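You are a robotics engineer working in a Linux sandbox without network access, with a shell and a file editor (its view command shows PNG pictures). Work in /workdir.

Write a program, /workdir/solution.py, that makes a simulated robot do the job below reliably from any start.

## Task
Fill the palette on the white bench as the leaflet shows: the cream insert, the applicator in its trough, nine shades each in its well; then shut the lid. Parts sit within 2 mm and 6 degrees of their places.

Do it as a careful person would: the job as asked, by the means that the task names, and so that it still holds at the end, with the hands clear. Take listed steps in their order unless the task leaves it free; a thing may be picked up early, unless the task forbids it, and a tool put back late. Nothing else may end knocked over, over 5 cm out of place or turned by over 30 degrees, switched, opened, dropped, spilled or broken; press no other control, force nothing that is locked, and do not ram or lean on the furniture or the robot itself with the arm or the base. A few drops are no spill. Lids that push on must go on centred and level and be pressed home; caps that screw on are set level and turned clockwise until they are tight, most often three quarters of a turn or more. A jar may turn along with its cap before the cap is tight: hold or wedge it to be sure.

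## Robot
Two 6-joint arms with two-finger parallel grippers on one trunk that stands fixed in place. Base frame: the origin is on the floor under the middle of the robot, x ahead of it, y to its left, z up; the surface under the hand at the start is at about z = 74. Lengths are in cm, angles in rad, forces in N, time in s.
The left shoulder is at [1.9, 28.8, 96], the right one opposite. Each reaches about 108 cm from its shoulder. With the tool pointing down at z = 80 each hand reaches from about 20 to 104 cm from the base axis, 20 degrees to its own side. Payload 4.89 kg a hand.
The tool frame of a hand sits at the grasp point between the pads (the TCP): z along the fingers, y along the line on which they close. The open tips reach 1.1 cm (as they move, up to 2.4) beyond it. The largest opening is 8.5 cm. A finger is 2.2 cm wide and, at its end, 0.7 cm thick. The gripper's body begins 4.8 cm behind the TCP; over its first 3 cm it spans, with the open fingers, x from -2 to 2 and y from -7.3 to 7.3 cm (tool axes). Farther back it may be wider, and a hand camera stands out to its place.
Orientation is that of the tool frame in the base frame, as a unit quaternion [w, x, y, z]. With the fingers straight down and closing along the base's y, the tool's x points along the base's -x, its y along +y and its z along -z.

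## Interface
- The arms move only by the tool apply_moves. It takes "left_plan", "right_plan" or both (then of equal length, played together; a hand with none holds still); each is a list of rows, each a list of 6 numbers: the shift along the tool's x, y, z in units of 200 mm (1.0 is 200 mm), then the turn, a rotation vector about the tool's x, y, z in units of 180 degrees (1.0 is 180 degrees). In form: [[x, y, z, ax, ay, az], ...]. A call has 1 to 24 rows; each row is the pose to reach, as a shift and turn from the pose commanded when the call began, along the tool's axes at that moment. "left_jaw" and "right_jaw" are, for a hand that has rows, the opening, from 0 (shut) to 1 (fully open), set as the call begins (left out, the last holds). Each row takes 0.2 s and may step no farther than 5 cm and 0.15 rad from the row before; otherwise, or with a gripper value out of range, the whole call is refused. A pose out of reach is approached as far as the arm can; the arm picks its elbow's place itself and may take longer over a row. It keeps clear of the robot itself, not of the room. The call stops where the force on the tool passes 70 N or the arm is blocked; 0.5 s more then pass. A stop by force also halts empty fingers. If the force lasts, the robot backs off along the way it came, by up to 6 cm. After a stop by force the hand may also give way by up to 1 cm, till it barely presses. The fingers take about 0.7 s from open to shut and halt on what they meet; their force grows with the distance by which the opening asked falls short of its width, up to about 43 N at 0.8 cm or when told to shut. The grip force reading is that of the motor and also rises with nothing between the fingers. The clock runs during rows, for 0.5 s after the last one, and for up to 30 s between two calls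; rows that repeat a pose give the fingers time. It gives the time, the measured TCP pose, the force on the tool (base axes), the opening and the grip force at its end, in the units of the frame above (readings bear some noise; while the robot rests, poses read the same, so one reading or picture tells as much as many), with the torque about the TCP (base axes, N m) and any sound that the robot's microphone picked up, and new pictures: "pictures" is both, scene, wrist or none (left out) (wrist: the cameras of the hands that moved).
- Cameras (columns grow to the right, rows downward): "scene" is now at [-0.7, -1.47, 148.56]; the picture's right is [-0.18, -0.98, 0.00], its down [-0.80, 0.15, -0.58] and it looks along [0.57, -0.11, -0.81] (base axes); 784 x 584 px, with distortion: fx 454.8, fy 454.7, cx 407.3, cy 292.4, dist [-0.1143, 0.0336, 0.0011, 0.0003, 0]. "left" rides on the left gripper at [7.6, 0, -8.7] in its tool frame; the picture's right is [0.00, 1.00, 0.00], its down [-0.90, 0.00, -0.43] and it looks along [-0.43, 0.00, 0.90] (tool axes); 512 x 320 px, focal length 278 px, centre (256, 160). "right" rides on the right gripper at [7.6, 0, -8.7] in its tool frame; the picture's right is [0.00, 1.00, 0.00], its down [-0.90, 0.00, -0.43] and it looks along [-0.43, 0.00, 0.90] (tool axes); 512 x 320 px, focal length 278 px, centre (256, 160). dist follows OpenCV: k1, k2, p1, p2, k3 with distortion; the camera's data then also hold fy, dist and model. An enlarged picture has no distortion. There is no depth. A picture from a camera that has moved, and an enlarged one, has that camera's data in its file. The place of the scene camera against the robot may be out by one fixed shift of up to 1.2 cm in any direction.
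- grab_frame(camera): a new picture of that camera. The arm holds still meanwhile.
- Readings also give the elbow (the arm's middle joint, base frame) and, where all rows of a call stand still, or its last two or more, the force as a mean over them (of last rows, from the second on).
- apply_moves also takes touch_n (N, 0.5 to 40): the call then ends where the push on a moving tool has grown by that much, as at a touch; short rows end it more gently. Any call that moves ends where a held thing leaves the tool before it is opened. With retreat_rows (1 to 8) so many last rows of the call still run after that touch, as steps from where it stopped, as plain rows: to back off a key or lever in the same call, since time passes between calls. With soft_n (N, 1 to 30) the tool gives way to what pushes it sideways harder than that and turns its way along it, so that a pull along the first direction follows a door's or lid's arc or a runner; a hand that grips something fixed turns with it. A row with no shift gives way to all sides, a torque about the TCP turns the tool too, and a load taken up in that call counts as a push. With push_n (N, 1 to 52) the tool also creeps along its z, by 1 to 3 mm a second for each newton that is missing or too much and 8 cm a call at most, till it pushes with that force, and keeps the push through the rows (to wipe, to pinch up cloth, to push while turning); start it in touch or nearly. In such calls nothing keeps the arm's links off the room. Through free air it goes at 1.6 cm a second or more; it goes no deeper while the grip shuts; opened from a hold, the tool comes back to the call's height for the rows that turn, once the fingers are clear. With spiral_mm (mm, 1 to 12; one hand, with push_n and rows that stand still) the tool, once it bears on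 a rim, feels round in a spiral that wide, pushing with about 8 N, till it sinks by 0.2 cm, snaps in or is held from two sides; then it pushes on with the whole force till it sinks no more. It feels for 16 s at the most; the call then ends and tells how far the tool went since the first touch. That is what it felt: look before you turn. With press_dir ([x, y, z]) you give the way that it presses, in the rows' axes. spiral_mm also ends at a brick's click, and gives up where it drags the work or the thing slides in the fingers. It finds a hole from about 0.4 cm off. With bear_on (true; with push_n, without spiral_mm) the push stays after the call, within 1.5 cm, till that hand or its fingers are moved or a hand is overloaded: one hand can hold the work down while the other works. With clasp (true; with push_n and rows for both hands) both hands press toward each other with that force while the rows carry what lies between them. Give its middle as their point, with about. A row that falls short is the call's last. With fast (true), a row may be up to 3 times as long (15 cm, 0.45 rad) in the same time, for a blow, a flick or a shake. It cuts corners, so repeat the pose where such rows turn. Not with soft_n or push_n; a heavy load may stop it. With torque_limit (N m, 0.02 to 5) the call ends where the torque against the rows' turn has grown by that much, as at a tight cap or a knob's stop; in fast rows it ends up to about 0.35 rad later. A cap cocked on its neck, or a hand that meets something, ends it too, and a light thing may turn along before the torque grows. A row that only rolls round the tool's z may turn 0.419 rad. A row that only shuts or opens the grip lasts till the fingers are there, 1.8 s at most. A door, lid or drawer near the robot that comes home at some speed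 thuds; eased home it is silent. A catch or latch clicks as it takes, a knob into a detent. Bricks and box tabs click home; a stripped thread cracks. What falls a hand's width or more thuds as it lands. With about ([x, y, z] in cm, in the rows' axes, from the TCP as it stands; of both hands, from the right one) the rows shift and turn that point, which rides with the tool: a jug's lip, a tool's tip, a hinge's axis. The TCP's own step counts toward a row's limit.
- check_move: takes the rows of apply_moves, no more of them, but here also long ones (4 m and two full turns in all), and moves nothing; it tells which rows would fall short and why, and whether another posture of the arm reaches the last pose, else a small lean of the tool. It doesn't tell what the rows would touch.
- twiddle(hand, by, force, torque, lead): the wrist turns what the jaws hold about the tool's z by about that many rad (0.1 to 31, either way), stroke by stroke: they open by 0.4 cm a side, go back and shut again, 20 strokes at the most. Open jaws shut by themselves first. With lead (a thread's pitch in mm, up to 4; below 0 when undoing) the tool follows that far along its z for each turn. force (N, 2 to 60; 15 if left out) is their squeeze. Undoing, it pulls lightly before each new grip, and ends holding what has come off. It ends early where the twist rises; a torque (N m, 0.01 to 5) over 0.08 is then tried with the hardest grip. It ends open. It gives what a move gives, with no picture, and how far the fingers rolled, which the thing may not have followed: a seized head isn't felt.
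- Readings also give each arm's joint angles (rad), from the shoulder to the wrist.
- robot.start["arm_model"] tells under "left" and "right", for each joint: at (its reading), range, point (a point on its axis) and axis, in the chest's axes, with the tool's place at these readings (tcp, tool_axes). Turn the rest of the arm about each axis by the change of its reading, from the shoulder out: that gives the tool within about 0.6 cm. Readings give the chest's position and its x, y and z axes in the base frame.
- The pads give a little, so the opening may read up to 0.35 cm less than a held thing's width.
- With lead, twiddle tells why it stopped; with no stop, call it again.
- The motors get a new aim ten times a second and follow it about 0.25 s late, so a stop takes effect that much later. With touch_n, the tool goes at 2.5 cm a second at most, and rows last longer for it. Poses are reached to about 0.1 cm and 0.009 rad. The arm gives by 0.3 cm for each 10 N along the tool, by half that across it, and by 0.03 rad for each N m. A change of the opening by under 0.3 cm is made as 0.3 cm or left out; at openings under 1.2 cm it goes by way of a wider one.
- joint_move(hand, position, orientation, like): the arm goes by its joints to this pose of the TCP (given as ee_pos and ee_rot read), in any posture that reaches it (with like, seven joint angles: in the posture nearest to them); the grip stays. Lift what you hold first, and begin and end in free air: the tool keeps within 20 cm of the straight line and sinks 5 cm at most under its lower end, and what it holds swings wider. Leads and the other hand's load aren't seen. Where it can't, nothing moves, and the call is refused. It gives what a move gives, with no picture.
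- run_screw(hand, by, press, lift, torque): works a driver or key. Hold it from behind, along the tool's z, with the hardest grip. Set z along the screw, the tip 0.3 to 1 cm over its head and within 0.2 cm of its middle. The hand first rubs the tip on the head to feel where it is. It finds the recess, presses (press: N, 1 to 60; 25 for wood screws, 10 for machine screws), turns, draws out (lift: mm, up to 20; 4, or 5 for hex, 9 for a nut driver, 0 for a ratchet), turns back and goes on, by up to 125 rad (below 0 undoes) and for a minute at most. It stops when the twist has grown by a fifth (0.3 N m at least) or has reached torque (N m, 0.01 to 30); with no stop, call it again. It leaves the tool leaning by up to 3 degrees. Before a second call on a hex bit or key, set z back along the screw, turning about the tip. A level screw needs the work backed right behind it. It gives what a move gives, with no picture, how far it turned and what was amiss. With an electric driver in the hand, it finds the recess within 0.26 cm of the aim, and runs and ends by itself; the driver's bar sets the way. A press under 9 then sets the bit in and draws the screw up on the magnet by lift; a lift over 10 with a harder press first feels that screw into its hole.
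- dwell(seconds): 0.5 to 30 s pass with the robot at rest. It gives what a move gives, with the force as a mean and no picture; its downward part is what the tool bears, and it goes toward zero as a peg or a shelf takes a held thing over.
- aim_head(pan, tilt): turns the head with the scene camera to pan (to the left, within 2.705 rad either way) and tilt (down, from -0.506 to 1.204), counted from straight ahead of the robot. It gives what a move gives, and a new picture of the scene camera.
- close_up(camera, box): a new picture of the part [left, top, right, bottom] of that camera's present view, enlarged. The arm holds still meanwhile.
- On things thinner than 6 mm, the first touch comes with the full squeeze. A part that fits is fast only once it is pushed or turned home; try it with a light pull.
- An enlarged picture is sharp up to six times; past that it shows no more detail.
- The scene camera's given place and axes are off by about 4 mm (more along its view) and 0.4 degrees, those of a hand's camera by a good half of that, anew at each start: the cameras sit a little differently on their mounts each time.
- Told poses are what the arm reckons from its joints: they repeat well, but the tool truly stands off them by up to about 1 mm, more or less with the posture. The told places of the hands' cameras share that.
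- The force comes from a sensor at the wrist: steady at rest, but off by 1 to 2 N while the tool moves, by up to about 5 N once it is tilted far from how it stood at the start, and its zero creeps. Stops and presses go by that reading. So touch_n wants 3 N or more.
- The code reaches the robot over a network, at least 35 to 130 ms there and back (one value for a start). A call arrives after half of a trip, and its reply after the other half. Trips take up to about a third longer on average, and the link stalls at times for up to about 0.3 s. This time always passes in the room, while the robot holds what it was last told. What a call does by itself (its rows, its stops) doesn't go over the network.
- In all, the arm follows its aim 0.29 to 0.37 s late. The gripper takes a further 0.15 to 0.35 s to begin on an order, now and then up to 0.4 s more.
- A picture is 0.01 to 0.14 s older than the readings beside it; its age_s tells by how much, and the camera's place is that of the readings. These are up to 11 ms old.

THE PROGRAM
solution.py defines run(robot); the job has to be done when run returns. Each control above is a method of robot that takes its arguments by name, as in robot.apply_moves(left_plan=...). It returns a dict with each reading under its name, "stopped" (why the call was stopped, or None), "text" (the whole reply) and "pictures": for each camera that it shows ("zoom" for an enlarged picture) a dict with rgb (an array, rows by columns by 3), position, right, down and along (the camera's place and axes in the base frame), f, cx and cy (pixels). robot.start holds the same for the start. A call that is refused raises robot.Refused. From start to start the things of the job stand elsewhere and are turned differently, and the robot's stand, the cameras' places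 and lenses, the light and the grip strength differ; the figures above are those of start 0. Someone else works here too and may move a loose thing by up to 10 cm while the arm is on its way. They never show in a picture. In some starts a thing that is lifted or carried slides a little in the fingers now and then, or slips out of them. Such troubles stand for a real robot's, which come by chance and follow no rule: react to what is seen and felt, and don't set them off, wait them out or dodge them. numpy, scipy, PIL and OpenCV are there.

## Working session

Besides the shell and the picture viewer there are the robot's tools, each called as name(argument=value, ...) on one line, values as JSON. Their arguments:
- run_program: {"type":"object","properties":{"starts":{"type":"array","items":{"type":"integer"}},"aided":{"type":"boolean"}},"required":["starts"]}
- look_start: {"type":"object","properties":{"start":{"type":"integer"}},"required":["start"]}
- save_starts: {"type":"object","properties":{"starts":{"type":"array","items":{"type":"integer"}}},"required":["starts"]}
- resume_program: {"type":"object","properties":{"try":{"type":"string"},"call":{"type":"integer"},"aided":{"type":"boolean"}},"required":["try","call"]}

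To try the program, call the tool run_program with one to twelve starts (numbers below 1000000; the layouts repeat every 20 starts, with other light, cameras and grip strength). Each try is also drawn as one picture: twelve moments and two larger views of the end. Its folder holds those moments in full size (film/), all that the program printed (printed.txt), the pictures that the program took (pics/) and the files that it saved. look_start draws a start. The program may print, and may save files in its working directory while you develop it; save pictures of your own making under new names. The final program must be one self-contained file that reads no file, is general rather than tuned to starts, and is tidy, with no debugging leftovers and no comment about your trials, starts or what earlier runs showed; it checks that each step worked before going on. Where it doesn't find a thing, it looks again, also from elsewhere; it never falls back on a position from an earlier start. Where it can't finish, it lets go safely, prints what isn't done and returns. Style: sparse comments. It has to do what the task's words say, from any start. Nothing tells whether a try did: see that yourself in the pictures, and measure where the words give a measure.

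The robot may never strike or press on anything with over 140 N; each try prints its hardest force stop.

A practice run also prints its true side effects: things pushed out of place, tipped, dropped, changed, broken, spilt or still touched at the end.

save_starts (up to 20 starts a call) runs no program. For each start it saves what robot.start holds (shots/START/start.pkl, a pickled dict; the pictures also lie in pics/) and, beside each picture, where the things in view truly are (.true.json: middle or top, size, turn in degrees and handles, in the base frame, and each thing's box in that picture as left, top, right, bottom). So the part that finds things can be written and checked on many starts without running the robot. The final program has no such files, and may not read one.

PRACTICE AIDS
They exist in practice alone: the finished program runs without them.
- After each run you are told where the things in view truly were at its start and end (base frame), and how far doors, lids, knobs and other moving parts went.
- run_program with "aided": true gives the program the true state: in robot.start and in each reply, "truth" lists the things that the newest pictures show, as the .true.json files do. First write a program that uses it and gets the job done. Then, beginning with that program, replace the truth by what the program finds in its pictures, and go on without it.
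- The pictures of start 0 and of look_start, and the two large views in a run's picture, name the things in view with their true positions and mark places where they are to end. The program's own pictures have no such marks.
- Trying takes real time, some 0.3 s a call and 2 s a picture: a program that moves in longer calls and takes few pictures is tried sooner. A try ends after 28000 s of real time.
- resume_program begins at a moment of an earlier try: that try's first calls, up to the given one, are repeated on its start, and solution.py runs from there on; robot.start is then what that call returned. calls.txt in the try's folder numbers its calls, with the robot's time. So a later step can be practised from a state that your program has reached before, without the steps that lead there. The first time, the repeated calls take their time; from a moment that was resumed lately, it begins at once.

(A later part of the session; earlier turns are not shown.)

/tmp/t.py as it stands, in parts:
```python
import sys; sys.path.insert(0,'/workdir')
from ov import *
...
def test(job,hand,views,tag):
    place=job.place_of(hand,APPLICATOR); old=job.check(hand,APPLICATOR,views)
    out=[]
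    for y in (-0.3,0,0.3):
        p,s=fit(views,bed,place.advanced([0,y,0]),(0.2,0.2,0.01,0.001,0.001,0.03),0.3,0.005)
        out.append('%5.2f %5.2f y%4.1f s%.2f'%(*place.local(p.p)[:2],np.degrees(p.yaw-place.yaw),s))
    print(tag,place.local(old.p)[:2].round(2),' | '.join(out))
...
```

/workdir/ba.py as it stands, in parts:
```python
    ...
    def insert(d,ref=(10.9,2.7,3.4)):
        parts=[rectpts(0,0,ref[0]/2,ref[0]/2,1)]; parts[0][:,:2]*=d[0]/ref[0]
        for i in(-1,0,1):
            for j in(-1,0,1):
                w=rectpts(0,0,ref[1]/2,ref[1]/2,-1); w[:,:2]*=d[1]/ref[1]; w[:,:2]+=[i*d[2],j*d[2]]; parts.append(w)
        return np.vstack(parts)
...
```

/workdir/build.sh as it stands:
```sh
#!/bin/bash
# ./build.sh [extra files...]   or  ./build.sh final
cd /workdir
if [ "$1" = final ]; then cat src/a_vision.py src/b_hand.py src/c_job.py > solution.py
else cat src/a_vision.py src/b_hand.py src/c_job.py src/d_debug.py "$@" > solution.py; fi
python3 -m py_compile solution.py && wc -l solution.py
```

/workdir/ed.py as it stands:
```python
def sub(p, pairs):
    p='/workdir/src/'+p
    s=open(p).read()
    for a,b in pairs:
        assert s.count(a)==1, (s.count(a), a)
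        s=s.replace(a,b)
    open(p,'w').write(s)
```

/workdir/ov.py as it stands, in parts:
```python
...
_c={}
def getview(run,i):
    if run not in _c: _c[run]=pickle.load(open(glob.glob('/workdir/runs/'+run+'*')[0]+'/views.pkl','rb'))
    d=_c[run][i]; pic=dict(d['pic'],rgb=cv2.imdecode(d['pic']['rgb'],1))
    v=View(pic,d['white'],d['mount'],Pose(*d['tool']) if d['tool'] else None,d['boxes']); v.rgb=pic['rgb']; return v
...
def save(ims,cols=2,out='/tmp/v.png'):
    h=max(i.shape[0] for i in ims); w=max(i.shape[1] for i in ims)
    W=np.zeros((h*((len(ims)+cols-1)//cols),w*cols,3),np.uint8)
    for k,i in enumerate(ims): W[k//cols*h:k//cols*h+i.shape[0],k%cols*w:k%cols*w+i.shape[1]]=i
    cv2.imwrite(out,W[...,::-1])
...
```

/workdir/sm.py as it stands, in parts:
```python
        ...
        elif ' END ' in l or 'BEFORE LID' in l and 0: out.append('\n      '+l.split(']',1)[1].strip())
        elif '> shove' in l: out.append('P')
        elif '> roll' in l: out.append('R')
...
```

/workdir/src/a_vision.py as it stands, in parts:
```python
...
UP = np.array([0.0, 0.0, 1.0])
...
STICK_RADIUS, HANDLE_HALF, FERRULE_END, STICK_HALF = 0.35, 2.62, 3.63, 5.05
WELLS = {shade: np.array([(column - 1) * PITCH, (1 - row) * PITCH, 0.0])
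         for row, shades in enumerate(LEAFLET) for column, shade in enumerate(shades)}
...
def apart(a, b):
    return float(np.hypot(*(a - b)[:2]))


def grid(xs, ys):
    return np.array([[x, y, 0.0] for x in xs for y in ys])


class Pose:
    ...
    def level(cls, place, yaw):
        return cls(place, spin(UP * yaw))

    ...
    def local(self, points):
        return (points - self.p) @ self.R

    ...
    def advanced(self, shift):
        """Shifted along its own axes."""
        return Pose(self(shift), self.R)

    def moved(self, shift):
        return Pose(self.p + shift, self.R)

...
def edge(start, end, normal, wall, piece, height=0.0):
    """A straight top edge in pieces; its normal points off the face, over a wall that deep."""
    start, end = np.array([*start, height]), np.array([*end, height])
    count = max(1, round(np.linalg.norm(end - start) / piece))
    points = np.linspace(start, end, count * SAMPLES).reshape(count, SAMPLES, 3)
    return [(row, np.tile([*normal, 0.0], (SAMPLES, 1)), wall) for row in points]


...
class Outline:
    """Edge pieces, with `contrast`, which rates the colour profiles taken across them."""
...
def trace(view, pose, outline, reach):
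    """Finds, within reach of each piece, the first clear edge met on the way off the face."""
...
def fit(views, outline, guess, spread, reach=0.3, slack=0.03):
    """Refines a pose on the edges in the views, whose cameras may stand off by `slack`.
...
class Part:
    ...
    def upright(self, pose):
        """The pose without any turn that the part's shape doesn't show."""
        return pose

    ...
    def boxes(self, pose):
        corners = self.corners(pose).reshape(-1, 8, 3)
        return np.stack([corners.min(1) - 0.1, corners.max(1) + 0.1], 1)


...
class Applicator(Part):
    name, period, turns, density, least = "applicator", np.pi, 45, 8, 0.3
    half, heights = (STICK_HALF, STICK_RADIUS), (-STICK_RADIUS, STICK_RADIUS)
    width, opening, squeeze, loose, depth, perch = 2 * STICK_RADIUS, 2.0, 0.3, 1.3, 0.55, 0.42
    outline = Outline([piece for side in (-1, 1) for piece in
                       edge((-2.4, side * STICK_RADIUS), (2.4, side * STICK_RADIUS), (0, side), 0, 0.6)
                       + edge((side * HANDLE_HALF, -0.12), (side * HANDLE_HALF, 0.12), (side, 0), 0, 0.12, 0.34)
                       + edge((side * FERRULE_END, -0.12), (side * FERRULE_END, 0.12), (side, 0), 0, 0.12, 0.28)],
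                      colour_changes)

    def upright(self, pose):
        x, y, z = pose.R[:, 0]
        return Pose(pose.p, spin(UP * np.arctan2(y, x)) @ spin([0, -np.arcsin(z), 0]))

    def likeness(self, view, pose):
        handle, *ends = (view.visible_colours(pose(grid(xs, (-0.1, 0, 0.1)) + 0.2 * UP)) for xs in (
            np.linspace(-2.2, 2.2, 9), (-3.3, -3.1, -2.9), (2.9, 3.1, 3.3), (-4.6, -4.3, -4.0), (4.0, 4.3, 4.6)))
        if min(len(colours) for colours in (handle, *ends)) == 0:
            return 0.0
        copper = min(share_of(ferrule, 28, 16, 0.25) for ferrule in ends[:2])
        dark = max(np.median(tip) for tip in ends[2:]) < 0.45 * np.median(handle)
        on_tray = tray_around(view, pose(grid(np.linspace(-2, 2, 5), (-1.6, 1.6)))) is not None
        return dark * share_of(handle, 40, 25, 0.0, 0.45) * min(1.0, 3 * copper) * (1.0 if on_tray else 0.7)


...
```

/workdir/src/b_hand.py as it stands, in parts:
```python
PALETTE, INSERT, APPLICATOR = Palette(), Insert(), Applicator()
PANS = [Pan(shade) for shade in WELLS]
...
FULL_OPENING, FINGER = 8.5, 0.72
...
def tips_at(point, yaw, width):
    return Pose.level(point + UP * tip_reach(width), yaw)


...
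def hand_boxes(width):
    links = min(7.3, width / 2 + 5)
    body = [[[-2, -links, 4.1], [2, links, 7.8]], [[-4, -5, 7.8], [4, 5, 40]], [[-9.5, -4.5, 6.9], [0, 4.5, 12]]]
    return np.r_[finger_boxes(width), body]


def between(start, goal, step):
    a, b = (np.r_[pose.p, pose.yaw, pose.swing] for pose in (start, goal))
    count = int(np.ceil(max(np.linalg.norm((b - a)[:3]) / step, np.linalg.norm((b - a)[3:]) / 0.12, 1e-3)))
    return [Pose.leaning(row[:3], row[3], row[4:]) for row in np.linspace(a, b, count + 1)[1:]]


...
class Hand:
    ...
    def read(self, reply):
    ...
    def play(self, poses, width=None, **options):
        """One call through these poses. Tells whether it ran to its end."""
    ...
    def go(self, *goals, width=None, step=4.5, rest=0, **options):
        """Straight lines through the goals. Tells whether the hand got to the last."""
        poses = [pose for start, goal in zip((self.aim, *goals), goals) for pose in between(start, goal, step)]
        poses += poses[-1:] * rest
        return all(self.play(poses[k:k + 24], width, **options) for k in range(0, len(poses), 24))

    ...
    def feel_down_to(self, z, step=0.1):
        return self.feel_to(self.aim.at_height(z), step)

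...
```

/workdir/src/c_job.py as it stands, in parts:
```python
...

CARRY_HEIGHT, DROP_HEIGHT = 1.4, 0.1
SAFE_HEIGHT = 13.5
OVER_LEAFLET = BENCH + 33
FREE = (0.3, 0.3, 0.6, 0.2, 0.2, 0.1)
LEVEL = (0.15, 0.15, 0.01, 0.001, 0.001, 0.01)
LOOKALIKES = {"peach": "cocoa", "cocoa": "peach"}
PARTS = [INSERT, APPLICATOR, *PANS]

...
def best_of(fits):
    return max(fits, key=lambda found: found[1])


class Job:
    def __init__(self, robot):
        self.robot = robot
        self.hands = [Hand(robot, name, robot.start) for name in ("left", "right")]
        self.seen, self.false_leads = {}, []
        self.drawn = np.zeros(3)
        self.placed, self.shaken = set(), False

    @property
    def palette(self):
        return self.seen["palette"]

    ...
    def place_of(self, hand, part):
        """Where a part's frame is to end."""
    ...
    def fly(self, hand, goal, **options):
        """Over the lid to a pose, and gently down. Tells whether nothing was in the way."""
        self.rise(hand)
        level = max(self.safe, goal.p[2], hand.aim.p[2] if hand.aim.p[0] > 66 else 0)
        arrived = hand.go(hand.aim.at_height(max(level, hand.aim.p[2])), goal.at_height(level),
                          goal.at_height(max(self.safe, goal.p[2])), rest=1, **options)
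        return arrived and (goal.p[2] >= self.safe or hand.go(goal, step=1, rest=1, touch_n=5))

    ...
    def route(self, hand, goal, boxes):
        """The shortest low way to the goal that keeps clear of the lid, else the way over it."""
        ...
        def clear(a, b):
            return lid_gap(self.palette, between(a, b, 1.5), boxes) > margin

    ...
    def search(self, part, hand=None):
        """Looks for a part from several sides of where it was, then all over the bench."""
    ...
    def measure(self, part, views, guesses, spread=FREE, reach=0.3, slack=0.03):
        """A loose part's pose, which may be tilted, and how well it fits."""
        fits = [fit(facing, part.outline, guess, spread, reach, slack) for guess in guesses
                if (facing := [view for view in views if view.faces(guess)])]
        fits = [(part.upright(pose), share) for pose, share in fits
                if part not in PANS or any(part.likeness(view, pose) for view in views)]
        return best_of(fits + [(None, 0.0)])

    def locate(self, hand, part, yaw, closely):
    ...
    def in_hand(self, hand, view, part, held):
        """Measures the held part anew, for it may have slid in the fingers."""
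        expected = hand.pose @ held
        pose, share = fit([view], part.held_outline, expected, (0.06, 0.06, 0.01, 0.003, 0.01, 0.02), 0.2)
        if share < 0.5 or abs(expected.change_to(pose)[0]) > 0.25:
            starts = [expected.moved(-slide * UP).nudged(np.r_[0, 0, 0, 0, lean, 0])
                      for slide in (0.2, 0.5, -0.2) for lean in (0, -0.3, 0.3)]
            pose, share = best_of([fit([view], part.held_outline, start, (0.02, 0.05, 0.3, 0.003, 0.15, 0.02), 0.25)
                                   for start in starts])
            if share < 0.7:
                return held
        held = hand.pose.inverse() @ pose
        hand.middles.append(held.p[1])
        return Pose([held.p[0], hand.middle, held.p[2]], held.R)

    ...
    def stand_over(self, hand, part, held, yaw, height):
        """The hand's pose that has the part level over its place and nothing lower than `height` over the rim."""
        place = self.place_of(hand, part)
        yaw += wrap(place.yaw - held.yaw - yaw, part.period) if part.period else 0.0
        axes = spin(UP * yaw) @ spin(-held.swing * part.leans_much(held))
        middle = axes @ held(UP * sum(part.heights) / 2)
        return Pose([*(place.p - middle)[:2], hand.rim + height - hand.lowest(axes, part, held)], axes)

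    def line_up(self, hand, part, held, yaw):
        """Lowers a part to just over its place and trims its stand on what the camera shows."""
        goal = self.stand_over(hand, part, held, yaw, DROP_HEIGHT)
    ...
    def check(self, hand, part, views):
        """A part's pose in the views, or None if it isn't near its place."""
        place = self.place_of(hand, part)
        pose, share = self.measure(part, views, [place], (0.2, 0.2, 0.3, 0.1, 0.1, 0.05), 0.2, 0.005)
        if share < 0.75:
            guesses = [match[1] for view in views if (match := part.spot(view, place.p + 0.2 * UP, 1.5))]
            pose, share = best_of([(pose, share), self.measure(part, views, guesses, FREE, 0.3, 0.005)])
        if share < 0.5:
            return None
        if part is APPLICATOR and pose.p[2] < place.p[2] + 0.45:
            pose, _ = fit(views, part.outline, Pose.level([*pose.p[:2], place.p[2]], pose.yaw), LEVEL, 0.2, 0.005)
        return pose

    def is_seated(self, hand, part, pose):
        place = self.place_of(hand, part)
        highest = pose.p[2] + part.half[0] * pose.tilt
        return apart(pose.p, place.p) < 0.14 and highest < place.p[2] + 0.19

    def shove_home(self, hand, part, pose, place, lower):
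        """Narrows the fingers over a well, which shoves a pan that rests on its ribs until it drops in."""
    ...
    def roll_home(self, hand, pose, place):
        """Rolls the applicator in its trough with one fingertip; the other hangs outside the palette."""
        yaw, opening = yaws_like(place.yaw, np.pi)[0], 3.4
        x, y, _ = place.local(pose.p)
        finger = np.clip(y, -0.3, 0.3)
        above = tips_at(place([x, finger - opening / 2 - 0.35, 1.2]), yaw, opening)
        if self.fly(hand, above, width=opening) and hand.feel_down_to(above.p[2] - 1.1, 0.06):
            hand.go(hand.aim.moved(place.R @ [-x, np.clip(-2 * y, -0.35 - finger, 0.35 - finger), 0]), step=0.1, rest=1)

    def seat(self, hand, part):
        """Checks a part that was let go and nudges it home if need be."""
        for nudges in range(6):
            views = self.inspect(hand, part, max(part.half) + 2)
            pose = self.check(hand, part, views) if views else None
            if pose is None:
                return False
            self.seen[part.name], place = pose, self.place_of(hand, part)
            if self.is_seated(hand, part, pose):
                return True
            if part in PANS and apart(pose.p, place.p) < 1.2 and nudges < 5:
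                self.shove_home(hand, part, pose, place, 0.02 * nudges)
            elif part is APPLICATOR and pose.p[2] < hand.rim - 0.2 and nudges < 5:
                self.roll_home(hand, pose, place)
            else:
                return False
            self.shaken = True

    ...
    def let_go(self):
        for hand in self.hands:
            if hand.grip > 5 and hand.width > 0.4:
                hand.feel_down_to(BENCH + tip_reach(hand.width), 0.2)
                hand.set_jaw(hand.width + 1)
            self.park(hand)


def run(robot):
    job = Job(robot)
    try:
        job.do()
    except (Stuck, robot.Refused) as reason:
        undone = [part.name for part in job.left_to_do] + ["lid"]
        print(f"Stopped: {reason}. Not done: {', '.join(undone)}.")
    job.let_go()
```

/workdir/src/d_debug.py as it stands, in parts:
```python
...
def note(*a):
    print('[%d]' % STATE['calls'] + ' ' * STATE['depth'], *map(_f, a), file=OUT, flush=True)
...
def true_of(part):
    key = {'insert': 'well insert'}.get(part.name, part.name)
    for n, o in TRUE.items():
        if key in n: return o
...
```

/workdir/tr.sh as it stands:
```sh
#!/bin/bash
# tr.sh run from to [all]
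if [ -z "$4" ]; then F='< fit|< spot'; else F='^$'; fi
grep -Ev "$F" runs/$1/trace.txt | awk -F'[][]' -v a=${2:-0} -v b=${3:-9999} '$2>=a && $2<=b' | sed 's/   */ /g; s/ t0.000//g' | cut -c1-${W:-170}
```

```bash
cd /workdir && cat > /tmp/e.py <<'EOF'
import sys; sys.path.insert(0,'/workdir')
from ed import sub
sub('a_vision.py',[
('''    outline = Outline([piece for side in (-1, 1) for piece in
                       edge((-2.4, side * STICK_RADIUS), (2.4, side * STICK_RADIUS), (0, side), 0, 0.6)
                       + edge((side * HANDLE_HALF, -0.12), (side * HANDLE_HALF, 0.12), (side, 0), 0, 0.12, 0.34)
                       + edge((side * FERRULE_END, -0.12), (side * FERRULE_END, 0.12), (side, 0), 0, 0.12, 0.28)],
                      colour_changes)
''','''    pieces = [piece for side in (-1, 1) for piece in
              edge((-2.4, side * STICK_RADIUS), (2.4, side * STICK_RADIUS), (0, side), 0, 0.6)
              + edge((side * HANDLE_HALF, -0.12), (side * HANDLE_HALF, 0.12), (side, 0), 0, 0.12, 0.34)
              + edge((side * FERRULE_END, -0.12), (side * FERRULE_END, 0.12), (side, 0), 0, 0.12, 0.28)]
    outline, on_dark = Outline(pieces, colour_changes), Outline(pieces, cream_ends)
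'''),
])
sub('c_job.py',[
('''        return best_of(fits + [(None, 0.0)])
''','''        pose, share = best_of(fits + [(None, 0.0)])
        if part is INSERT and 0.4 < share < 0.9:
            # The wells repeat, so a fit that is one well off looks nearly right.
            return best_of([fit(views, part.outline, pose.advanced(well), spread, reach, slack)
                            for well in WELLS.values()])
        return pose, share
'''),
('''        expected = hand.pose @ held
        pose, share = fit([view], part.held_outline, expected, (0.06, 0.06, 0.01, 0.003, 0.01, 0.02), 0.2)
''','''        expected, depth = hand.pose @ held, 0.1 if part is APPLICATOR else 0.01
        pose, share = fit([view], part.held_outline, expected, (0.05, 0.06, depth, 0.003, 0.01, 0.02), 0.2)
'''),
('''        place = self.place_of(hand, part)
        pose, share = self.measure(part, views, [place], (0.2, 0.2, 0.3, 0.1, 0.1, 0.05), 0.2, 0.005)
''','''        place = self.place_of(hand, part)
        if part is APPLICATOR:
            pose, share = best_of([fit(views, part.on_dark, place.advanced(shift), LYING, 0.3, 0.005)
                                   for shift in grid((-0.25, 0.25), (-0.3, 0, 0.3))])
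            if share > 0.55 and fit(views, part.on_dark, pose, FREE, 0.3, 0.005)[0].p[2] < place.p[2] + 0.3:
                return pose
        pose, share = self.measure(part, views, [place], (0.2, 0.2, 0.3, 0.1, 0.1, 0.05), 0.2, 0.005)
'''),
('''        if share < 0.5:
            return None
        if part is APPLICATOR and pose.p[2] < place.p[2] + 0.45:
            pose, _ = fit(views, part.outline, Pose.level([*pose.p[:2], place.p[2]], pose.yaw), LEVEL, 0.2, 0.005)
        return pose
''','''        return pose if share > 0.5 else None
'''),
('''LEVEL = (0.15, 0.15, 0.01, 0.001, 0.001, 0.01)
''','''LEVEL = (0.15, 0.15, 0.01, 0.001, 0.001, 0.01)
LYING = (0.2, 0.2, 0.01, 0.001, 0.001, 0.03)
'''),
('''        finger = np.clip(y, -0.3, 0.3)
        above = tips_at(place([x, finger - opening / 2 - 0.35, 1.2]), yaw, opening)
        if self.fly(hand, above, width=opening) and hand.feel_down_to(above.p[2] - 1.1, 0.06):
            hand.go(hand.aim.moved(place.R @ [-x, np.clip(-2 * y, -0.35 - finger, 0.35 - finger), 0]), step=0.1, rest=1)
''','''        start = np.clip(1.5 * y, -0.33, 0.33)
        stroke = np.clip(-np.sign(y) * max(0.4, 2 * abs(y)), -0.36 - start, 0.36 - start)
        above = tips_at(place([x, start - (opening + FINGER) / 2, 1.2]), yaw, opening)
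        if self.fly(hand, above, width=opening) and hand.feel_down_to(above.p[2] - 1.1, 0.06):
            hand.go(hand.aim.moved(-0.1 * UP), rest=1)
            hand.go(hand.aim.moved(stroke * place.R[:, 1]), step=0.1, rest=1)
'''),
('''            if self.is_seated(hand, part, pose):
                return True
            if part in PANS and apart(pose.p, place.p) < 1.2 and nudges < 5:
                self.shove_home(hand, part, pose, place, 0.02 * nudges)
            elif part is APPLICATOR and pose.p[2] < hand.rim - 0.2 and nudges < 5:
                self.roll_home(hand, pose, place)
            else:
''','''            self.flaws.pop(part, None)
            if self.is_seated(hand, part, pose):
                return True
            if part in PANS and apart(pose.p, place.p) < 1.2 and nudges < 5:
                self.shove_home(hand, part, pose, place, 0.02 * nudges)
            elif part is APPLICATOR and pose.p[2] < hand.rim - 0.2:
                if abs(place.local(pose.p)[1]) < 0.1 or nudges == 5:
                    # In its trough it can only be rolled, neither gripped nor slid lengthwise.
                    self.flaws[part] = apart(pose.p, place.p)
                    return True
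                self.roll_home(hand, pose, place)
            else:
'''),
("        self.placed, self.shaken = set(), False\n","        self.placed, self.flaws, self.shaken = set(), {}, False\n"),
('''    job.let_go()''','''    for part, error in job.flaws.items():
        if error > TOLERANCE:
            print(f"Not done: the {part.name} lies {10 * error:.1f} mm off its place.")
    job.let_go()'''),
("CARRY_HEIGHT, DROP_HEIGHT = 1.4, 0.1\n","TOLERANCE = 0.2\nCARRY_HEIGHT, DROP_HEIGHT = 1.4, 0.1\n"),
])
EOF
python3 /tmp/e.py && ./build.sh && cat > /tmp/t2.py <<'EOF'
exec(open('/tmp/t.py').read().replace("""    out=[]
    for y in (-0.3,0,0.3):""","""    out=[]
    p,s=best_of([fit(views, bed, place.advanced(shift), LYING, 0.3, 0.005) for shift in grid((-0.25, 0.25), (-0.3, 0, 0.3))]); out.append('%.2f z%.2f'%(s,fit(views,bed,p,FREE,0.3,0.005)[0].p[2]-place.p[2]))
    for y in ():"""))
EOF
python3 /tmp/t2.py
```

```text
1499 solution.py
2 [-0.12 -0.11] 0.89 z0.16
5 [-0.12 -0.12] 0.85 z0.19
8 [-0.15 -0.01] 0.75 z0.31
11 [-0.12 -0.01] 0.74 z0.36
14 [-0.17 -0.01] 0.72 z0.36
17 [-0.16 -0.01] 0.72 z0.37
20 [-0.14 -0.11] 0.85 z0.17
021_start11 [ 0.   -0.05] 0.84 z0.16
021_start12 [ 0.05 -0.02] 1.00 z0.08
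021_start14 [0.05 0.03] 0.82 z0.20
021_start16 [ 0.09 -0.  ] 0.68 z0.20
021_start17 [ 0.03 -0.06] 0.71 z0.18
029_start11 [-0.12 -0.11] 0.84 z0.17
029_start12 [-0.06  0.04] 1.00 z0.10
029_start14 [0.06 0.01] 0.71 z0.20
029_start18 [-0.03  0.04] 0.86 z0.25
029_start19 [-0.01 -0.02] 0.76 z0.18
029_start4 [0.01 0.02] 0.92 z0.07
029_start5 [-0.08  0.02] 0.89 z0.10
029_start6 [-0.06  0.03] 0.87 z0.16
```

```bash
cd /workdir && cat > /tmp/e.py <<'EOF'
import sys; sys.path.insert(0,'/workdir')
from ed import sub
sub('c_job.py',[
("if share > 0.55 and fit(views, part.on_dark, pose, FREE, 0.3, 0.005)[0].p[2] < place.p[2] + 0.3:",
 "if share > 0.55 and part.upright(fit(views, part.on_dark, pose, FREE, 0.3, 0.005)[0]).tilt < 0.04:")])
EOF
python3 /tmp/e.py && ./build.sh && sed -i "s/'%.2f z%.2f'%(s,fit(views,bed,p,FREE,0.3,0.005)\[0\].p\[2\]-place.p\[2\])/'%.2f t%.3f'%(s,APPLICATOR.upright(fit(views,bed,p,FREE,0.3,0.005)[0]).tilt)/" /tmp/t2.py && python3 /tmp/t2.py | tr '\n' ';'
```

```text
1499 solution.py
2 [-0.12 -0.11] 0.89 t0.003;5 [-0.12 -0.12] 0.85 t0.016;8 [-0.12 -0.31] 0.75 t0.000;11 [-0.11 -0.3 ] 0.74 t0.001;14 [-0.15 -0.3 ] 0.72 t0.002;17 [-0.13 -0.3 ] 0.72 t0.001;20 [-0.14 -0.11] 0.85 t0.019;021_start11 [ 0.   -0.05] 0.84 t0.014;021_start12 [ 0.05 -0.02] 1.00 t0.002;021_start14 [0.05 0.03] 0.82 t0.014;021_start16 [ 0.09 -0.  ] 0.68 t0.006;021_start17 [ 0.03 -0.06] 0.71 t0.001;029_start11 [-0.12 -0.11] 0.84 t0.013;029_start12 [-0.06  0.04] 1.00 t0.002;029_start14 [0.06 0.01] 0.71 t0.013;029_start18 [-0.03  0.04] 0.86 t0.020;029_start19 [-0.01 -0.02] 0.76 t0.008;029_start4 [0.01 0.02] 0.92 t0.000;029_start5 [-0.08  0.02] 0.89 t0.007;029_start6 [-0.06  0.03] 0.87 t0.006;
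```

```bash
cd /workdir && cat > exp/drop.py <<'EOF'

# ======== drop injection
_carry = Job.carry; _dropped = set(); RNG = []
def _dcarry(self, hand, part, held, goal):
    if not RNG: RNG.append(np.random.default_rng(int(self.robot.start['left_ee_pos'][0] * 1000) + SEED))
    rng = RNG[0]
    if part in _dropped or rng.random() > CHANCE:
        _dropped.add(part)
        return _carry(self, hand, part, held, goal)
    _dropped.add(part)
    stops = self.route(hand, goal, np.r_[hand_boxes(hand.width), part.boxes(held)])
    poses = [p for a, b in zip([hand.aim, *stops], stops) for p in between(a, b, 3)]
    k = int(rng.integers(0, len(poses)))
    for j in range(0, k, 24): hand.play(poses[j:min(k, j + 24)])
    rest = poses[k:k + 4]
    hand.play(rest + rest[-1:] * 2, part.width + 0.35)
    for o in self.robot.grab_frame(camera='scene').get('truth', []): TRUE[o['name']] = o
    o = true_of(part); c = np.array(o['centre'])
    note('DROP', part.name, '%d/%d' % (k, len(poses)), 'at', c, 'tilt', o.get('tilt'), 'pal', self.palette.local(c)[:2].round(1), 'hand', hand.pose)
    return False
Job.carry = _dcarry
SEED, CHANCE = 0, 0.6
EOF
python3 - <<'EOF'
s=open('/workdir/sm.py').read()
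s=s.replace("        elif '> shove' in l","        elif m:=re.search(r'DROP \\w+ \\S+ at \\[.* (\\S+) *\\] tilt (\\S+) pal \\[ *(\\S+) +(\\S+) *\\]',l): out.append('<z%s t%s %s,%s @%s>'%(m[1],m[2],m[3],m[4],c))\n        elif '> shove' in l")
open('/workdir/sm.py','w').write(s)
EOF
./build.sh exp/drop.py
```

```text
1521 solution.py
```

run_program(starts=[7,10,15,0,3,9], aided=true)

```text
start 7: the program ran to its end; ended at 1037 s after 542 calls; force stops 0; side effects: none; picture: runs/031_start7/film.png
truly, at the start (base frame, cm): papaya palette middle [58.0, -12.7, 74.6], turned 60.0 degrees; nine well insert middle [62.5, -41.8, 75.4], turned -102.0 degrees; square ivory matte pan middle [48.1, 26.9, 75.5], turned -104.0 degrees; round peach metallic pan middle [53.3, -39.8, 75.5], turned -102.0 degrees; square lemon shimmer pan middle [48.9, -31.9, 75.5], turned -102.0 degrees; square pink metallic pan middle [50.6, 12.2, 75.5], turned -104.0 degrees; round coral red matte pan middle [46.4, 20.3, 75.5], turned -104.0 degrees; square marigold satin pan middle [46.0, -45.2, 75.5], turned -102.0 degrees; square lilac matte pan middle [53.9, 25.4, 75.5], turned -104.0 degrees; round berry glitter pan middle [54.7, -33.2, 75.5], turned -102.0 degrees; round cocoa satin pan middle [44.8, 13.7, 75.5], turned -104.0 degrees; sponge applicator middle [61.7, 16.5, 75.6], turned 166.0 degrees; papaya palette lid middle [46.8, -6.2, 79.7], turned to 140.0 degrees (shut 0.0, open 140.0); square lagoon matte pan middle [51.8, -46.4, 75.5], turned -102.0 degrees; right eyeshadow tray middle [56.8, -40.6, 74.6], turned -102.0 degrees; round cobalt metallic pan middle [47.4, -38.5, 75.5], turned -102.0 degrees
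truly, at the end (base frame, cm): papaya palette middle [58.0, -12.7, 74.6], turned 60.0 degrees; nine well insert middle [57.1, -12.2, 74.9], turned 150.0 degrees; square ivory matte pan middle [52.5, -13.3, 74.9], turned -121.0 degrees; round peach metallic pan middle [54.2, -10.5, 74.9], turned 131.0 degrees; square lemon shimmer pan middle [55.8, -7.5, 74.9], turned -120.0 degrees; square pink metallic pan middle [53.5, 6.9, 74.6], turned -131.0 degrees; round coral red matte pan middle [46.5, 20.3, 75.5], turned -104.0 degrees; square marigold satin pan middle [46.0, -45.2, 75.5], turned -102.0 degrees; square lilac matte pan middle [53.9, 25.4, 75.5], turned -104.0 degrees; round berry glitter pan middle [54.8, -33.2, 75.5], turned -102.0 degrees; round cocoa satin pan middle [44.8, 13.7, 75.5], turned -104.0 degrees; sponge applicator middle [62.9, -15.7, 74.7], turned 149.0 degrees; square lagoon matte pan middle [51.8, -46.4, 75.5], turned -102.0 degrees; round cobalt metallic pan middle [47.4, -38.5, 75.5], turned -102.0 degrees; right eyeshadow tray middle [56.8, -40.6, 74.6], turned -102.0 degrees
truly, parts that move: papaya palette lid turns from 0 (shut) to 140 (open) degrees: 140 at the start, 140 to 140 on the way, 140 at the end
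Stopped: the pink can't be picked up. Not done: pink, coral, marigold, lilac, berry, cocoa, lid.

start 10: the program ran to its end; ended at 1158 s after 659 calls; force stops 0; side effects: none; picture: runs/031_start10/film.png
truly, at the start (base frame, cm): papaya palette middle [59.5, 4.8, 74.6], turned 111.0 degrees; nine well insert middle [62.9, -27.6, 75.4], turned -89.0 degrees; square ivory matte pan middle [46.6, 41.1, 75.5], turned -95.0 degrees; round peach metallic pan middle [53.5, -27.8, 75.5], turned -89.0 degrees; square lemon shimmer pan middle [47.4, -21.1, 75.5], turned -89.0 degrees; square pink metallic pan middle [51.3, 27.0, 75.5], turned -95.0 degrees; round coral red matte pan middle [46.0, 34.3, 75.5], turned -95.0 degrees; square marigold satin pan middle [47.6, -34.7, 75.5], turned -89.0 degrees; square lilac matte pan middle [52.6, 40.5, 75.5], turned -95.0 degrees; round berry glitter pan middle [53.4, -21.0, 75.5], turned -89.0 degrees; round cocoa satin pan middle [45.3, 27.5, 75.5], turned -95.0 degrees; sponge applicator middle [61.6, 32.8, 75.6], turned 175.0 degrees; square fern shimmer pan middle [51.9, 33.7, 75.5], turned -95.0 degrees; right eyeshadow tray middle [57.1, -27.7, 74.6], turned -89.0 degrees; square lagoon matte pan middle [53.6, -34.6, 75.5], turned -89.0 degrees; left eyeshadow tray middle [55.5, 33.4, 74.8], turned -95.0 degrees
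truly, at the end (base frame, cm): papaya palette middle [59.9, 4.0, 74.6], turned 113.0 degrees; nine well insert middle [59.0, 3.6, 74.9], turned 23.0 degrees; square ivory matte pan middle [57.2, -0.9, 74.9], turned 23.0 degrees; round peach metallic pan middle [55.9, 2.2, 74.9], turned -85.0 degrees; square lemon shimmer pan middle [54.5, 5.3, 74.9], turned -67.0 degrees; square pink metallic pan middle [60.3, 0.5, 74.9], turned -67.0 degrees; round coral red matte pan middle [52.3, 15.7, 74.2], turned 100.0 degrees; square marigold satin pan middle [47.4, -35.1, 75.5], turned -89.0 degrees; square lilac matte pan middle [52.5, 40.6, 75.5], turned -95.0 degrees; round berry glitter pan middle [53.1, -21.4, 75.5], turned -89.0 degrees; round cocoa satin pan middle [45.3, 27.6, 75.5], turned -95.0 degrees; sponge applicator middle [65.1, 6.3, 74.7], turned 22.0 degrees; square lagoon matte pan middle [53.4, -35.0, 75.5], turned -89.0 degrees; square fern shimmer pan middle [51.9, 33.8, 75.5], turned -95.0 degrees; left eyeshadow tray middle [55.5, 33.5, 74.8], turned -95.0 degrees; round cobalt metallic pan middle [47.2, -28.3, 75.5], turned -89.0 degrees
truly, parts that move: papaya palette lid turns from 0 (shut) to 140 (open) degrees: 140 at the start, 140 to 140 on the way, 140 at the end
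Stopped: the coral is nowhere to be seen. Not done: coral, marigold, lilac, berry, cocoa, lid.

start 15: the program ran to its end; ended at 1847 s after 991 calls; force stops 0; side effects: none; picture: runs/031_start15/film.png
truly, at the start (base frame, cm): papaya palette middle [56.7, -2.5, 74.6], turned -62.0 degrees; nine well insert middle [68.0, -32.5, 75.4], turned -92.0 degrees; square ivory matte pan middle [52.7, 35.0, 75.5], turned -91.0 degrees; round peach metallic pan middle [58.6, -32.2, 75.5], turned -92.0 degrees; square lemon shimmer pan middle [52.8, -25.3, 75.5], turned -92.0 degrees; square pink metallic pan middle [58.3, 21.3, 75.5], turned -91.0 degrees; round coral red matte pan middle [52.5, 28.2, 75.5], turned -91.0 degrees; square marigold satin pan middle [52.5, -38.9, 75.5], turned -92.0 degrees; square lilac matte pan middle [58.7, 34.9, 75.5], turned -91.0 degrees; round berry glitter pan middle [58.8, -25.5, 75.5], turned -92.0 degrees; round cocoa satin pan middle [52.3, 21.4, 75.5], turned -91.0 degrees; sponge applicator middle [68.2, 27.8, 75.6], turned 179.0 degrees; papaya palette lid middle [68.1, 3.5, 79.7], turned to 140.0 degrees (shut 0.0, open 140.0); square lagoon matte pan middle [58.5, -39.0, 75.5], turned -92.0 degrees; square fern shimmer pan middle [58.5, 28.1, 75.5], turned -91.0 degrees; left eyeshadow tray middle [62.1, 28.0, 74.8], turned -91.0 degrees
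truly, at the end (base frame, cm): papaya palette middle [56.7, -2.4, 74.6], turned -63.0 degrees; nine well insert middle [57.6, -2.0, 74.9], turned -153.0 degrees; square ivory matte pan middle [59.1, 2.6, 74.9], turned -151.0 degrees; round peach metallic pan middle [60.7, -0.3, 74.9], turned -62.0 degrees; square lemon shimmer pan middle [62.2, -3.4, 74.9], turned -63.0 degrees; square pink metallic pan middle [56.0, 1.1, 74.9], turned -63.0 degrees; round coral red matte pan middle [57.6, -2.0, 74.9], turned -63.0 degrees; square marigold satin pan middle [59.2, -5.0, 74.9], turned -63.0 degrees; square lilac matte pan middle [53.0, -0.5, 74.9], turned 27.0 degrees; round berry glitter pan middle [54.5, -3.5, 74.9], turned 2.0 degrees; round cocoa satin pan middle [53.7, 5.6, 74.2], turned 118.0 degrees; sponge applicator middle [51.4, -4.8, 74.7], turned 28.0 degrees; square lagoon matte pan middle [58.4, -39.0, 75.5], turned -92.0 degrees; round cobalt metallic pan middle [52.6, -32.1, 75.5], turned -92.0 degrees; square fern shimmer pan middle [58.6, 28.1, 75.5], turned -91.0 degrees; right eyeshadow tray middle [62.2, -32.3, 74.6], turned -92.0 degrees
truly, parts that move: papaya palette lid turns from 0 (shut) to 140 (open) degrees: 140 at the start, 140 to 140 on the way, 140 at the end
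Stopped: the cocoa can't be picked up. Not done: cocoa, lid.
Not done: the applicator lies 3.1 mm off its place.

start 0: the program ran to its end; ended at 708 s after 348 calls; force stops 0; side effects: none; picture: runs/031_start0/film.png
truly, at the start (base frame, cm): papaya palette middle [48.0, -8.3, 74.6], turned -127.0 degrees; nine well insert middle [59.9, -35.1, 75.4], turned -90.0 degrees; square ivory matte pan middle [42.1, 27.3, 75.5], turned -85.0 degrees; round peach metallic pan middle [50.5, -35.1, 75.5], turned -90.0 degrees; square lemon shimmer pan middle [44.5, -28.3, 75.5], turned -90.0 degrees; square pink metallic pan middle [49.2, 14.3, 75.5], turned -85.0 degrees; round coral red matte pan middle [42.7, 20.6, 75.5], turned -85.0 degrees; square marigold satin pan middle [44.4, -41.9, 75.5], turned -90.0 degrees; square lilac matte pan middle [48.1, 27.8, 75.5], turned -85.0 degrees; round berry glitter pan middle [50.5, -28.3, 75.5], turned -90.0 degrees; round cocoa satin pan middle [43.2, 13.8, 75.5], turned -85.0 degrees; sponge applicator middle [58.3, 21.8, 75.6], turned -175.0 degrees; square lagoon matte pan middle [50.4, -41.9, 75.5], turned -90.0 degrees; square fern shimmer pan middle [48.6, 21.0, 75.5], turned -85.0 degrees; left eyeshadow tray middle [52.2, 21.3, 74.8], turned -85.0 degrees; right eyeshadow tray middle [54.1, -35.1, 74.6], turned -90.0 degrees
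truly, at the end (base frame, cm): papaya palette middle [49.0, -9.2, 74.6], turned -129.0 degrees; nine well insert middle [49.8, -9.8, 74.9], turned 141.0 degrees; square ivory matte pan middle [48.7, 8.2, 75.1], turned -85.0 degrees; round peach metallic pan middle [50.5, -35.1, 75.5], turned -90.0 degrees; square lemon shimmer pan middle [44.5, -28.3, 75.5], turned -90.0 degrees; square pink metallic pan middle [49.2, 14.3, 75.5], turned -85.0 degrees; round coral red matte pan middle [42.7, 20.5, 75.5], turned -85.0 degrees; square marigold satin pan middle [44.4, -41.9, 75.5], turned -90.0 degrees; square lilac matte pan middle [48.1, 27.8, 75.5], turned -85.0 degrees; round berry glitter pan middle [50.5, -28.3, 75.5], turned -90.0 degrees; round cocoa satin pan middle [43.2, 13.8, 75.5], turned -85.0 degrees; sponge applicator middle [44.5, -5.5, 74.7], turned 141.0 degrees; square lagoon matte pan middle [50.4, -41.9, 75.5], turned -90.0 degrees; right eyeshadow tray middle [54.1, -35.1, 74.6], turned -90.0 degrees; round cobalt metallic pan middle [44.5, -35.1, 75.5], turned -90.0 degrees; papaya palette lid middle [59.1, -17.3, 79.7], turned to 140.0 degrees (shut 0.0, open 140.0)
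truly, parts that move: papaya palette lid turns from 0 (shut) to 140 (open) degrees: 140 at the start, 140 to 140 on the way, 140 at the end
Stopped: the ivory can't be picked up. Not done: ivory, peach, lemon, pink, coral, marigold, lilac, berry, cocoa, lid.

start 3: the program ran to its end; ended at 1220 s after 612 calls; force stops 0; side effects: none; picture: runs/031_start3/film.png
truly, at the start (base frame, cm): papaya palette middle [50.3, -0.7, 74.6], turned -12.0 degrees; nine well insert middle [59.7, -25.4, 75.4], turned -91.0 degrees; square ivory matte pan middle [46.8, 33.6, 75.5], turned -81.0 degrees; round peach metallic pan middle [50.3, -25.3, 75.5], turned -91.0 degrees; square lemon shimmer pan middle [44.4, -18.4, 75.5], turned -91.0 degrees; square pink metallic pan middle [54.7, 21.1, 75.5], turned -81.0 degrees; round coral red matte pan middle [47.8, 26.9, 75.5], turned -81.0 degrees; square marigold satin pan middle [44.3, -32.0, 75.5], turned -91.0 degrees; square lilac matte pan middle [52.7, 34.5, 75.5], turned -81.0 degrees; round berry glitter pan middle [50.4, -18.5, 75.5], turned -91.0 degrees; round cocoa satin pan middle [48.8, 20.2, 75.5], turned -81.0 degrees; sponge applicator middle [63.3, 29.2, 75.6], turned -171.0 degrees; papaya palette lid middle [52.9, 12.0, 79.7], turned to 140.0 degrees (shut 0.0, open 140.0); square fern shimmer pan middle [53.7, 27.8, 75.5], turned -81.0 degrees; left eyeshadow tray middle [57.3, 28.3, 74.8], turned -81.0 degrees; square lagoon matte pan middle [50.3, -32.1, 75.5], turned -91.0 degrees
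truly, at the end (base frame, cm): papaya palette middle [51.0, -1.0, 74.6], turned -6.0 degrees; nine well insert middle [51.0, 0.0, 74.9], turned -96.0 degrees; square ivory matte pan middle [48.1, 3.8, 74.9], turned -96.0 degrees; round peach metallic pan middle [51.4, 3.4, 74.9], turned -43.0 degrees; square lemon shimmer pan middle [54.7, 3.0, 74.9], turned -97.0 degrees; square pink metallic pan middle [54.7, 21.1, 75.5], turned -81.0 degrees; round coral red matte pan middle [47.8, 26.9, 75.5], turned -81.0 degrees; square marigold satin pan middle [44.6, -31.6, 75.5], turned -91.0 degrees; square lilac matte pan middle [52.7, 34.5, 75.5], turned -81.0 degrees; round berry glitter pan middle [49.1, -18.9, 75.0], turned -82.0 degrees; round cocoa satin pan middle [48.8, 20.2, 75.5], turned -81.0 degrees; sponge applicator middle [50.2, -6.7, 74.7], turned -97.0 degrees; square lagoon matte pan middle [50.6, -31.7, 75.5], turned -91.0 degrees; square fern shimmer pan middle [53.7, 27.8, 75.5], turned -81.0 degrees; left eyeshadow tray middle [57.3, 28.3, 74.8], turned -81.0 degrees; right eyeshadow tray middle [54.3, -25.0, 74.6], turned -91.0 degrees
truly, parts that move: papaya palette lid turns from 0 (shut) to 140 (open) degrees: 140 at the start, 140 to 140 on the way, 140 at the end
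Stopped: the pink can't be picked up. Not done: pink, coral, marigold, lilac, berry, cocoa, lid.

start 9: the program ran to its end; ended at 1930 s after 1010 calls; force stops 0; side effects: none; picture: runs/031_start9/film.png
truly, at the start (base frame, cm): papaya palette middle [52.7, -10.1, 74.6], turned -13.0 degrees; nine well insert middle [62.1, -35.3, 75.4], turned -92.0 degrees; square ivory matte pan middle [45.5, 22.1, 75.5], turned -88.0 degrees; round peach metallic pan middle [52.7, -35.0, 75.5], turned -92.0 degrees; square lemon shimmer pan middle [46.9, -28.1, 75.5], turned -92.0 degrees; square pink metallic pan middle [52.0, 8.8, 75.5], turned -88.0 degrees; round coral red matte pan middle [45.7, 15.3, 75.5], turned -88.0 degrees; square marigold satin pan middle [46.5, -41.7, 75.5], turned -92.0 degrees; square lilac matte pan middle [51.5, 22.4, 75.5], turned -88.0 degrees; round berry glitter pan middle [52.9, -28.2, 75.5], turned -92.0 degrees; round cocoa satin pan middle [46.0, 8.5, 75.5], turned -88.0 degrees; sponge applicator middle [61.4, 15.9, 75.6], turned -178.0 degrees; square lagoon matte pan middle [52.5, -41.8, 75.5], turned -92.0 degrees; round cobalt metallic pan middle [46.7, -34.9, 75.5], turned -92.0 degrees; papaya palette lid middle [55.5, 2.5, 79.7], turned to 140.0 degrees (shut 0.0, open 140.0); right eyeshadow tray middle [56.3, -35.1, 74.6], turned -92.0 degrees
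truly, at the end (base frame, cm): papaya palette middle [54.4, -10.6, 74.6], turned -4.0 degrees; nine well insert middle [54.4, -9.5, 74.9], turned 176.0 degrees; square ivory matte pan middle [51.2, -5.8, 74.9], turned -94.0 degrees; round peach metallic pan middle [54.7, -6.3, 75.3], turned -84.0 degrees; square lemon shimmer pan middle [47.0, -29.2, 75.5], turned -91.0 degrees; square pink metallic pan middle [52.0, 8.8, 75.5], turned -88.0 degrees; round coral red matte pan middle [45.8, 15.3, 75.5], turned -88.0 degrees; square marigold satin pan middle [46.6, -42.8, 75.5], turned -91.0 degrees; square lilac matte pan middle [51.5, 22.4, 75.5], turned -88.0 degrees; round berry glitter pan middle [54.6, -6.2, 74.9], turned -76.0 degrees; round cocoa satin pan middle [46.0, 8.5, 75.5], turned -88.0 degrees; sponge applicator middle [52.1, -13.6, 75.5], turned -104.0 degrees; square lagoon matte pan middle [52.6, -42.9, 75.5], turned -91.0 degrees; round cobalt metallic pan middle [46.8, -36.0, 75.5], turned -91.0 degrees; right eyeshadow tray middle [56.4, -36.3, 74.6], turned -91.0 degrees
truly, parts that move: papaya palette lid turns from 0 (shut) to 140 (open) degrees: 140 at the start, 140 to 140 on the way, 140 at the end
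Stopped: the peach won't sit in its place. Not done: peach, lemon, pink, coral, marigold, lilac, berry, cocoa, lid.
```

```bash
cd /workdir; python3 sm.py 031 | grep -v END | sed -E 's/(G!){4,}/G!+/g'
```

```text
031_start0 l inse:g<z75.4 t1 8.7,1.5 @42>-g+ OVER:+ appl:g<z74.7 t90 -17.8,-8.3 @128>Slg+ OVER:++ ivor:g<z75.1 t24 -14.5,-9. @197>G!+
031_start3 ll inse:g<z75.4 t1 6.5,-9.5 @47>g+ OVER:+ appl:g+ ivor:g-P+ OVER:+++ peac:g<z74.6 t0 4.6,-19.8 @235>G!+SlG!+g+ OVER:++++ lemo:g<z74.6 t0 -3.4,-13.9 @424>Sg+ OVER:+++++ pink:
031_start7 l inse:g<z75.4 t0 -7.4,-5.4 @41>g+ OVER:+ appl:g<z74.7 t90 22.2,8.3 @134>Sg(z+0.10@160)+ OVER:++ ivor:gf+ peac:g<z74.2 t0 -11.5,-1.7 @245>?SlG!+g+ OVER:++++ lemo:g<z74.9 t0 3.4,4.6 @366>+ pink:g<z74.6 t0 14.6,13.9 @387>SG!+
031_start9  inse:g+ appl:g<z75.5 t91 -1.3,-3.6 @81>- ivor:g+ peac:g<z75.8 t0 4.9,-18.3 @134>SG!G!g-P-P-P-P-P--P-P-P-P-P--P-P-Pff-P-P--P-P-P-P-P--P-P-P-P-P--P-P-P-P-P-
031_start10 l inse:g<z75.2 t5 -21.7,5.1 @40>g-g+ OVER:+ appl:g<z74.3 t90 8.4,-7.6 @177>G!g+ OVER:++ ivor:g<z74.9 t33 15.8,2.6 @247>Slg+ OVER:+++ peac:g<z75.3 t0 -3.7,4.9 @326>?G![LOST@363]G![LOST@379]G![LOST@395]G!+gf+ OVER:+-++-+ lemo:g+ pink:g+ cora:g<z74.2 t180 13.6,2.5 @584>SWll{right hand out of reach, approached as@640}l{right hand out of reach, approached as@646}
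031_start15 l inse:g<z75.4 t0 31.3,-3.8 @40>S[LOST@63]G![LOST@80]G!gf-g+ OVER:+ appl:g<z74.7 t90 -0.4,-6.1 @194>-R-R- OVER:+-- ivor:g<z74.2 t0 -12.8,5.6 @256>G!g+ OVER:+--+ peac:g+ lemo:g<z75.1 t16 16.8,-12.7 @365>Sg+ OVER:+--+++ pink:g+ cora:g+ mari:g<z74.6 t0 22.5,-13.6 @510>Sg+ OVER:+--++++++ lila:g<z74.8 t27 -7.3,0.3 @581>?G!G!g+ OVER:+--++++++-+ berr:g<z74.6 t0 18.7,-7.8 @693>SG!G!G!g+ OVER:+--++++++-++ coco:g<z74.2 t180 -8.4,0.9 @804>?SWll{right hand out of reach, approached as@867}{right hand out of reach, approached as@871}{right hand out of reach, approached as@983}
```

```bash
cd /workdir && for d in runs/01[0-6]* runs/021* runs/02[679]*; do [ -f $d/trace.txt ] && awk -v d=${d#runs/} '/< grip/ && !/None/ {n++; p=$5; gsub(/[][]/,"",$1); g=$1} /left the tool/ {gsub(/[][]/,"",$1); printf "%s grip#%d %s +%d calls row %s; ", d, n, p, $1-g, $6; k=1} END{if(k) print "of", n}' $d/trace.txt; done; W=150 ./tr.sh 031_start7 387 440 | cut -c1-150
```

```text
012_start0 grip#3 ivory +2 calls row 14; 012_start0 grip#8 coral +10 calls row 4; of 8
014_start9 grip#1 insert +2 calls row 10; 014_start9 grip#1 insert +24 calls row 3; 014_start9 grip#2 insert +29 calls row 4; of 6
021_start11 grip#1 insert +3 calls row 20; of 4
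026_start19 grip#2 peach +19 calls row 3; 026_start19 grip#2 peach +30 calls row 3; of 2
026_start4 grip#2 peach +28 calls row 3; 026_start4 grip#2 peach +99 calls row 3; 026_start4 grip#7 lilac +18 calls row 3; 026_start4 grip#7 lilac +115 calls row 3; of 9
029_start6 grip#1 insert +2 calls row 5; of 13
[387] DROP pink 2/12 at [53.5 6.9 74.6] tilt 0 pal [14.6 13.9] hand <59.09 -1.12 78.95 y-13.7 t0.002>
[388] < put_in left pink <-0.03 -0.01 -1.72 y0.0 t0.006> -> None
[388] > locate left pink -0.24 True
[395] < measure pink (V116 V117 V118) () -> (None 0.00)
[395] < locate -> ()
[395] > search pink left
[397] < search -> None
[397] > locate left pink -0.65 True
[403] < measure pink (V120 V121 V122) (<53.48 6.79 74.45 y52.5> <53.45 7.04 75.05 y52.5> <53.43 7.28 75.65 y52.5> <53.48 6.79 74.45 y52.5 t0.550> <53.
[403] < locate -> (V120 V121 V122)
[406] < measure pink (V120 V121 V122 V123) (<53.43 6.87 74.75 y49.5 t0.007>) -> (<53.42 6.88 74.78 y49.4 t0.009> 1.00)
[406] < on_perch left pink V123 <53.42 6.88 74.78 y49.4 t0.009> -> <53.42 6.88 74.78 y49.4 t0.009>
[408] < feel_to left <53.43 6.88 76.47 y-40.6> -> True
[408] < grip left pink <53.42 6.88 74.78 y49.4 t0.009> <53.43 6.88 76.47 y-40.6> 0.27 -> None
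[408] > locate left pink -0.71 True
[416] < measure pink (V124 V125 V126) (<53.45 6.79 74.45 y52.5> <53.42 7.03 75.05 y52.5> <53.40 7.28 75.65 y52.5> <53.45 6.79 74.45 y52.5 t0.550> <53.
[416] < locate -> (V124 V125 V126)
[419] < measure pink (V124 V125 V126 V127) (<53.43 6.89 74.76 y49.4 t0.008>) -> (<53.43 6.89 74.80 y49.4 t0.007> 1.00)
[419] < on_perch left pink V127 <53.43 6.89 74.80 y49.4 t0.007> -> <53.43 6.89 74.80 y49.4 t0.007>
[421] < feel_to left <53.43 6.89 76.49 y-40.6> -> True
[421] < grip left pink <53.43 6.89 74.80 y49.4 t0.007> <53.43 6.89 76.49 y-40.6> 0.27 -> None
[421] > locate left pink -0.71 True
[429] < measure pink (V128 V129 V130) (<53.45 6.80 74.45 y52.5> <53.43 7.04 75.05 y52.5> <53.41 7.29 75.65 y52.5> <53.45 6.80 74.45 y52.5 t0.550> <53.
[429] < locate -> (V128 V129 V130)
[432] < measure pink (V128 V129 V130 V131) (<53.43 6.87 74.75 y49.4 t0.010>) -> (<53.42 6.87 74.79 y49.4 t0.007> 1.00)
[432] < on_perch left pink V131 <53.42 6.87 74.79 y49.4 t0.007> -> <53.42 6.87 74.79 y49.4 t0.007>
[434] < feel_to left <53.43 6.88 76.48 y-40.6> -> True
[434] < grip left pink <53.42 6.87 74.79 y49.4 t0.007> <53.43 6.88 76.48 y-40.6> 0.27 -> None
[434] > locate left pink -0.71 True
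```

```bash
cd /workdir && cat > nv.py <<'EOF'
"""near views of failed grips: nv.py run:from:to[:n] ..."""
from ov import *
from ov import _c
import re
ims=[]
for a in sys.argv[1:]:
    run,lo,hi,*n=a.split(':'); n=int(n[0]) if n else 1; last=None
    for l in open('runs/%s/trace.txt'%run):
        c=int(l[1:l.index(']')]) if l.startswith('[') else -1
        if not int(lo)<=c<=int(hi): continue
        if m:=re.search(r'on_perch +\w+ \w+ V(\d+)',l): last=int(m[1])
        if '< grip' in l and last and n>0:
            n-=1; v=getview(run,last); im=(255*(v.rgb/255.)**0.6).astype(np.uint8)
            im=cv2.resize(im,None,fx=0.65,fy=0.65,interpolation=cv2.INTER_AREA)
            cv2.putText(im,'%s %d %s'%(run[4:],c,'X' if 'None' in l else 'ok'),(3,14),0,0.5,(0,255,0),1); ims.append(im)
    _c.clear()
save(ims,3)
EOF
python3 nv.py 031_start7:387:600:3 031_start0:197:400:3 031_start3:235:300:3 031_start7:245:360:3 031_start15:693:800:3
```

```text
(no output)
```

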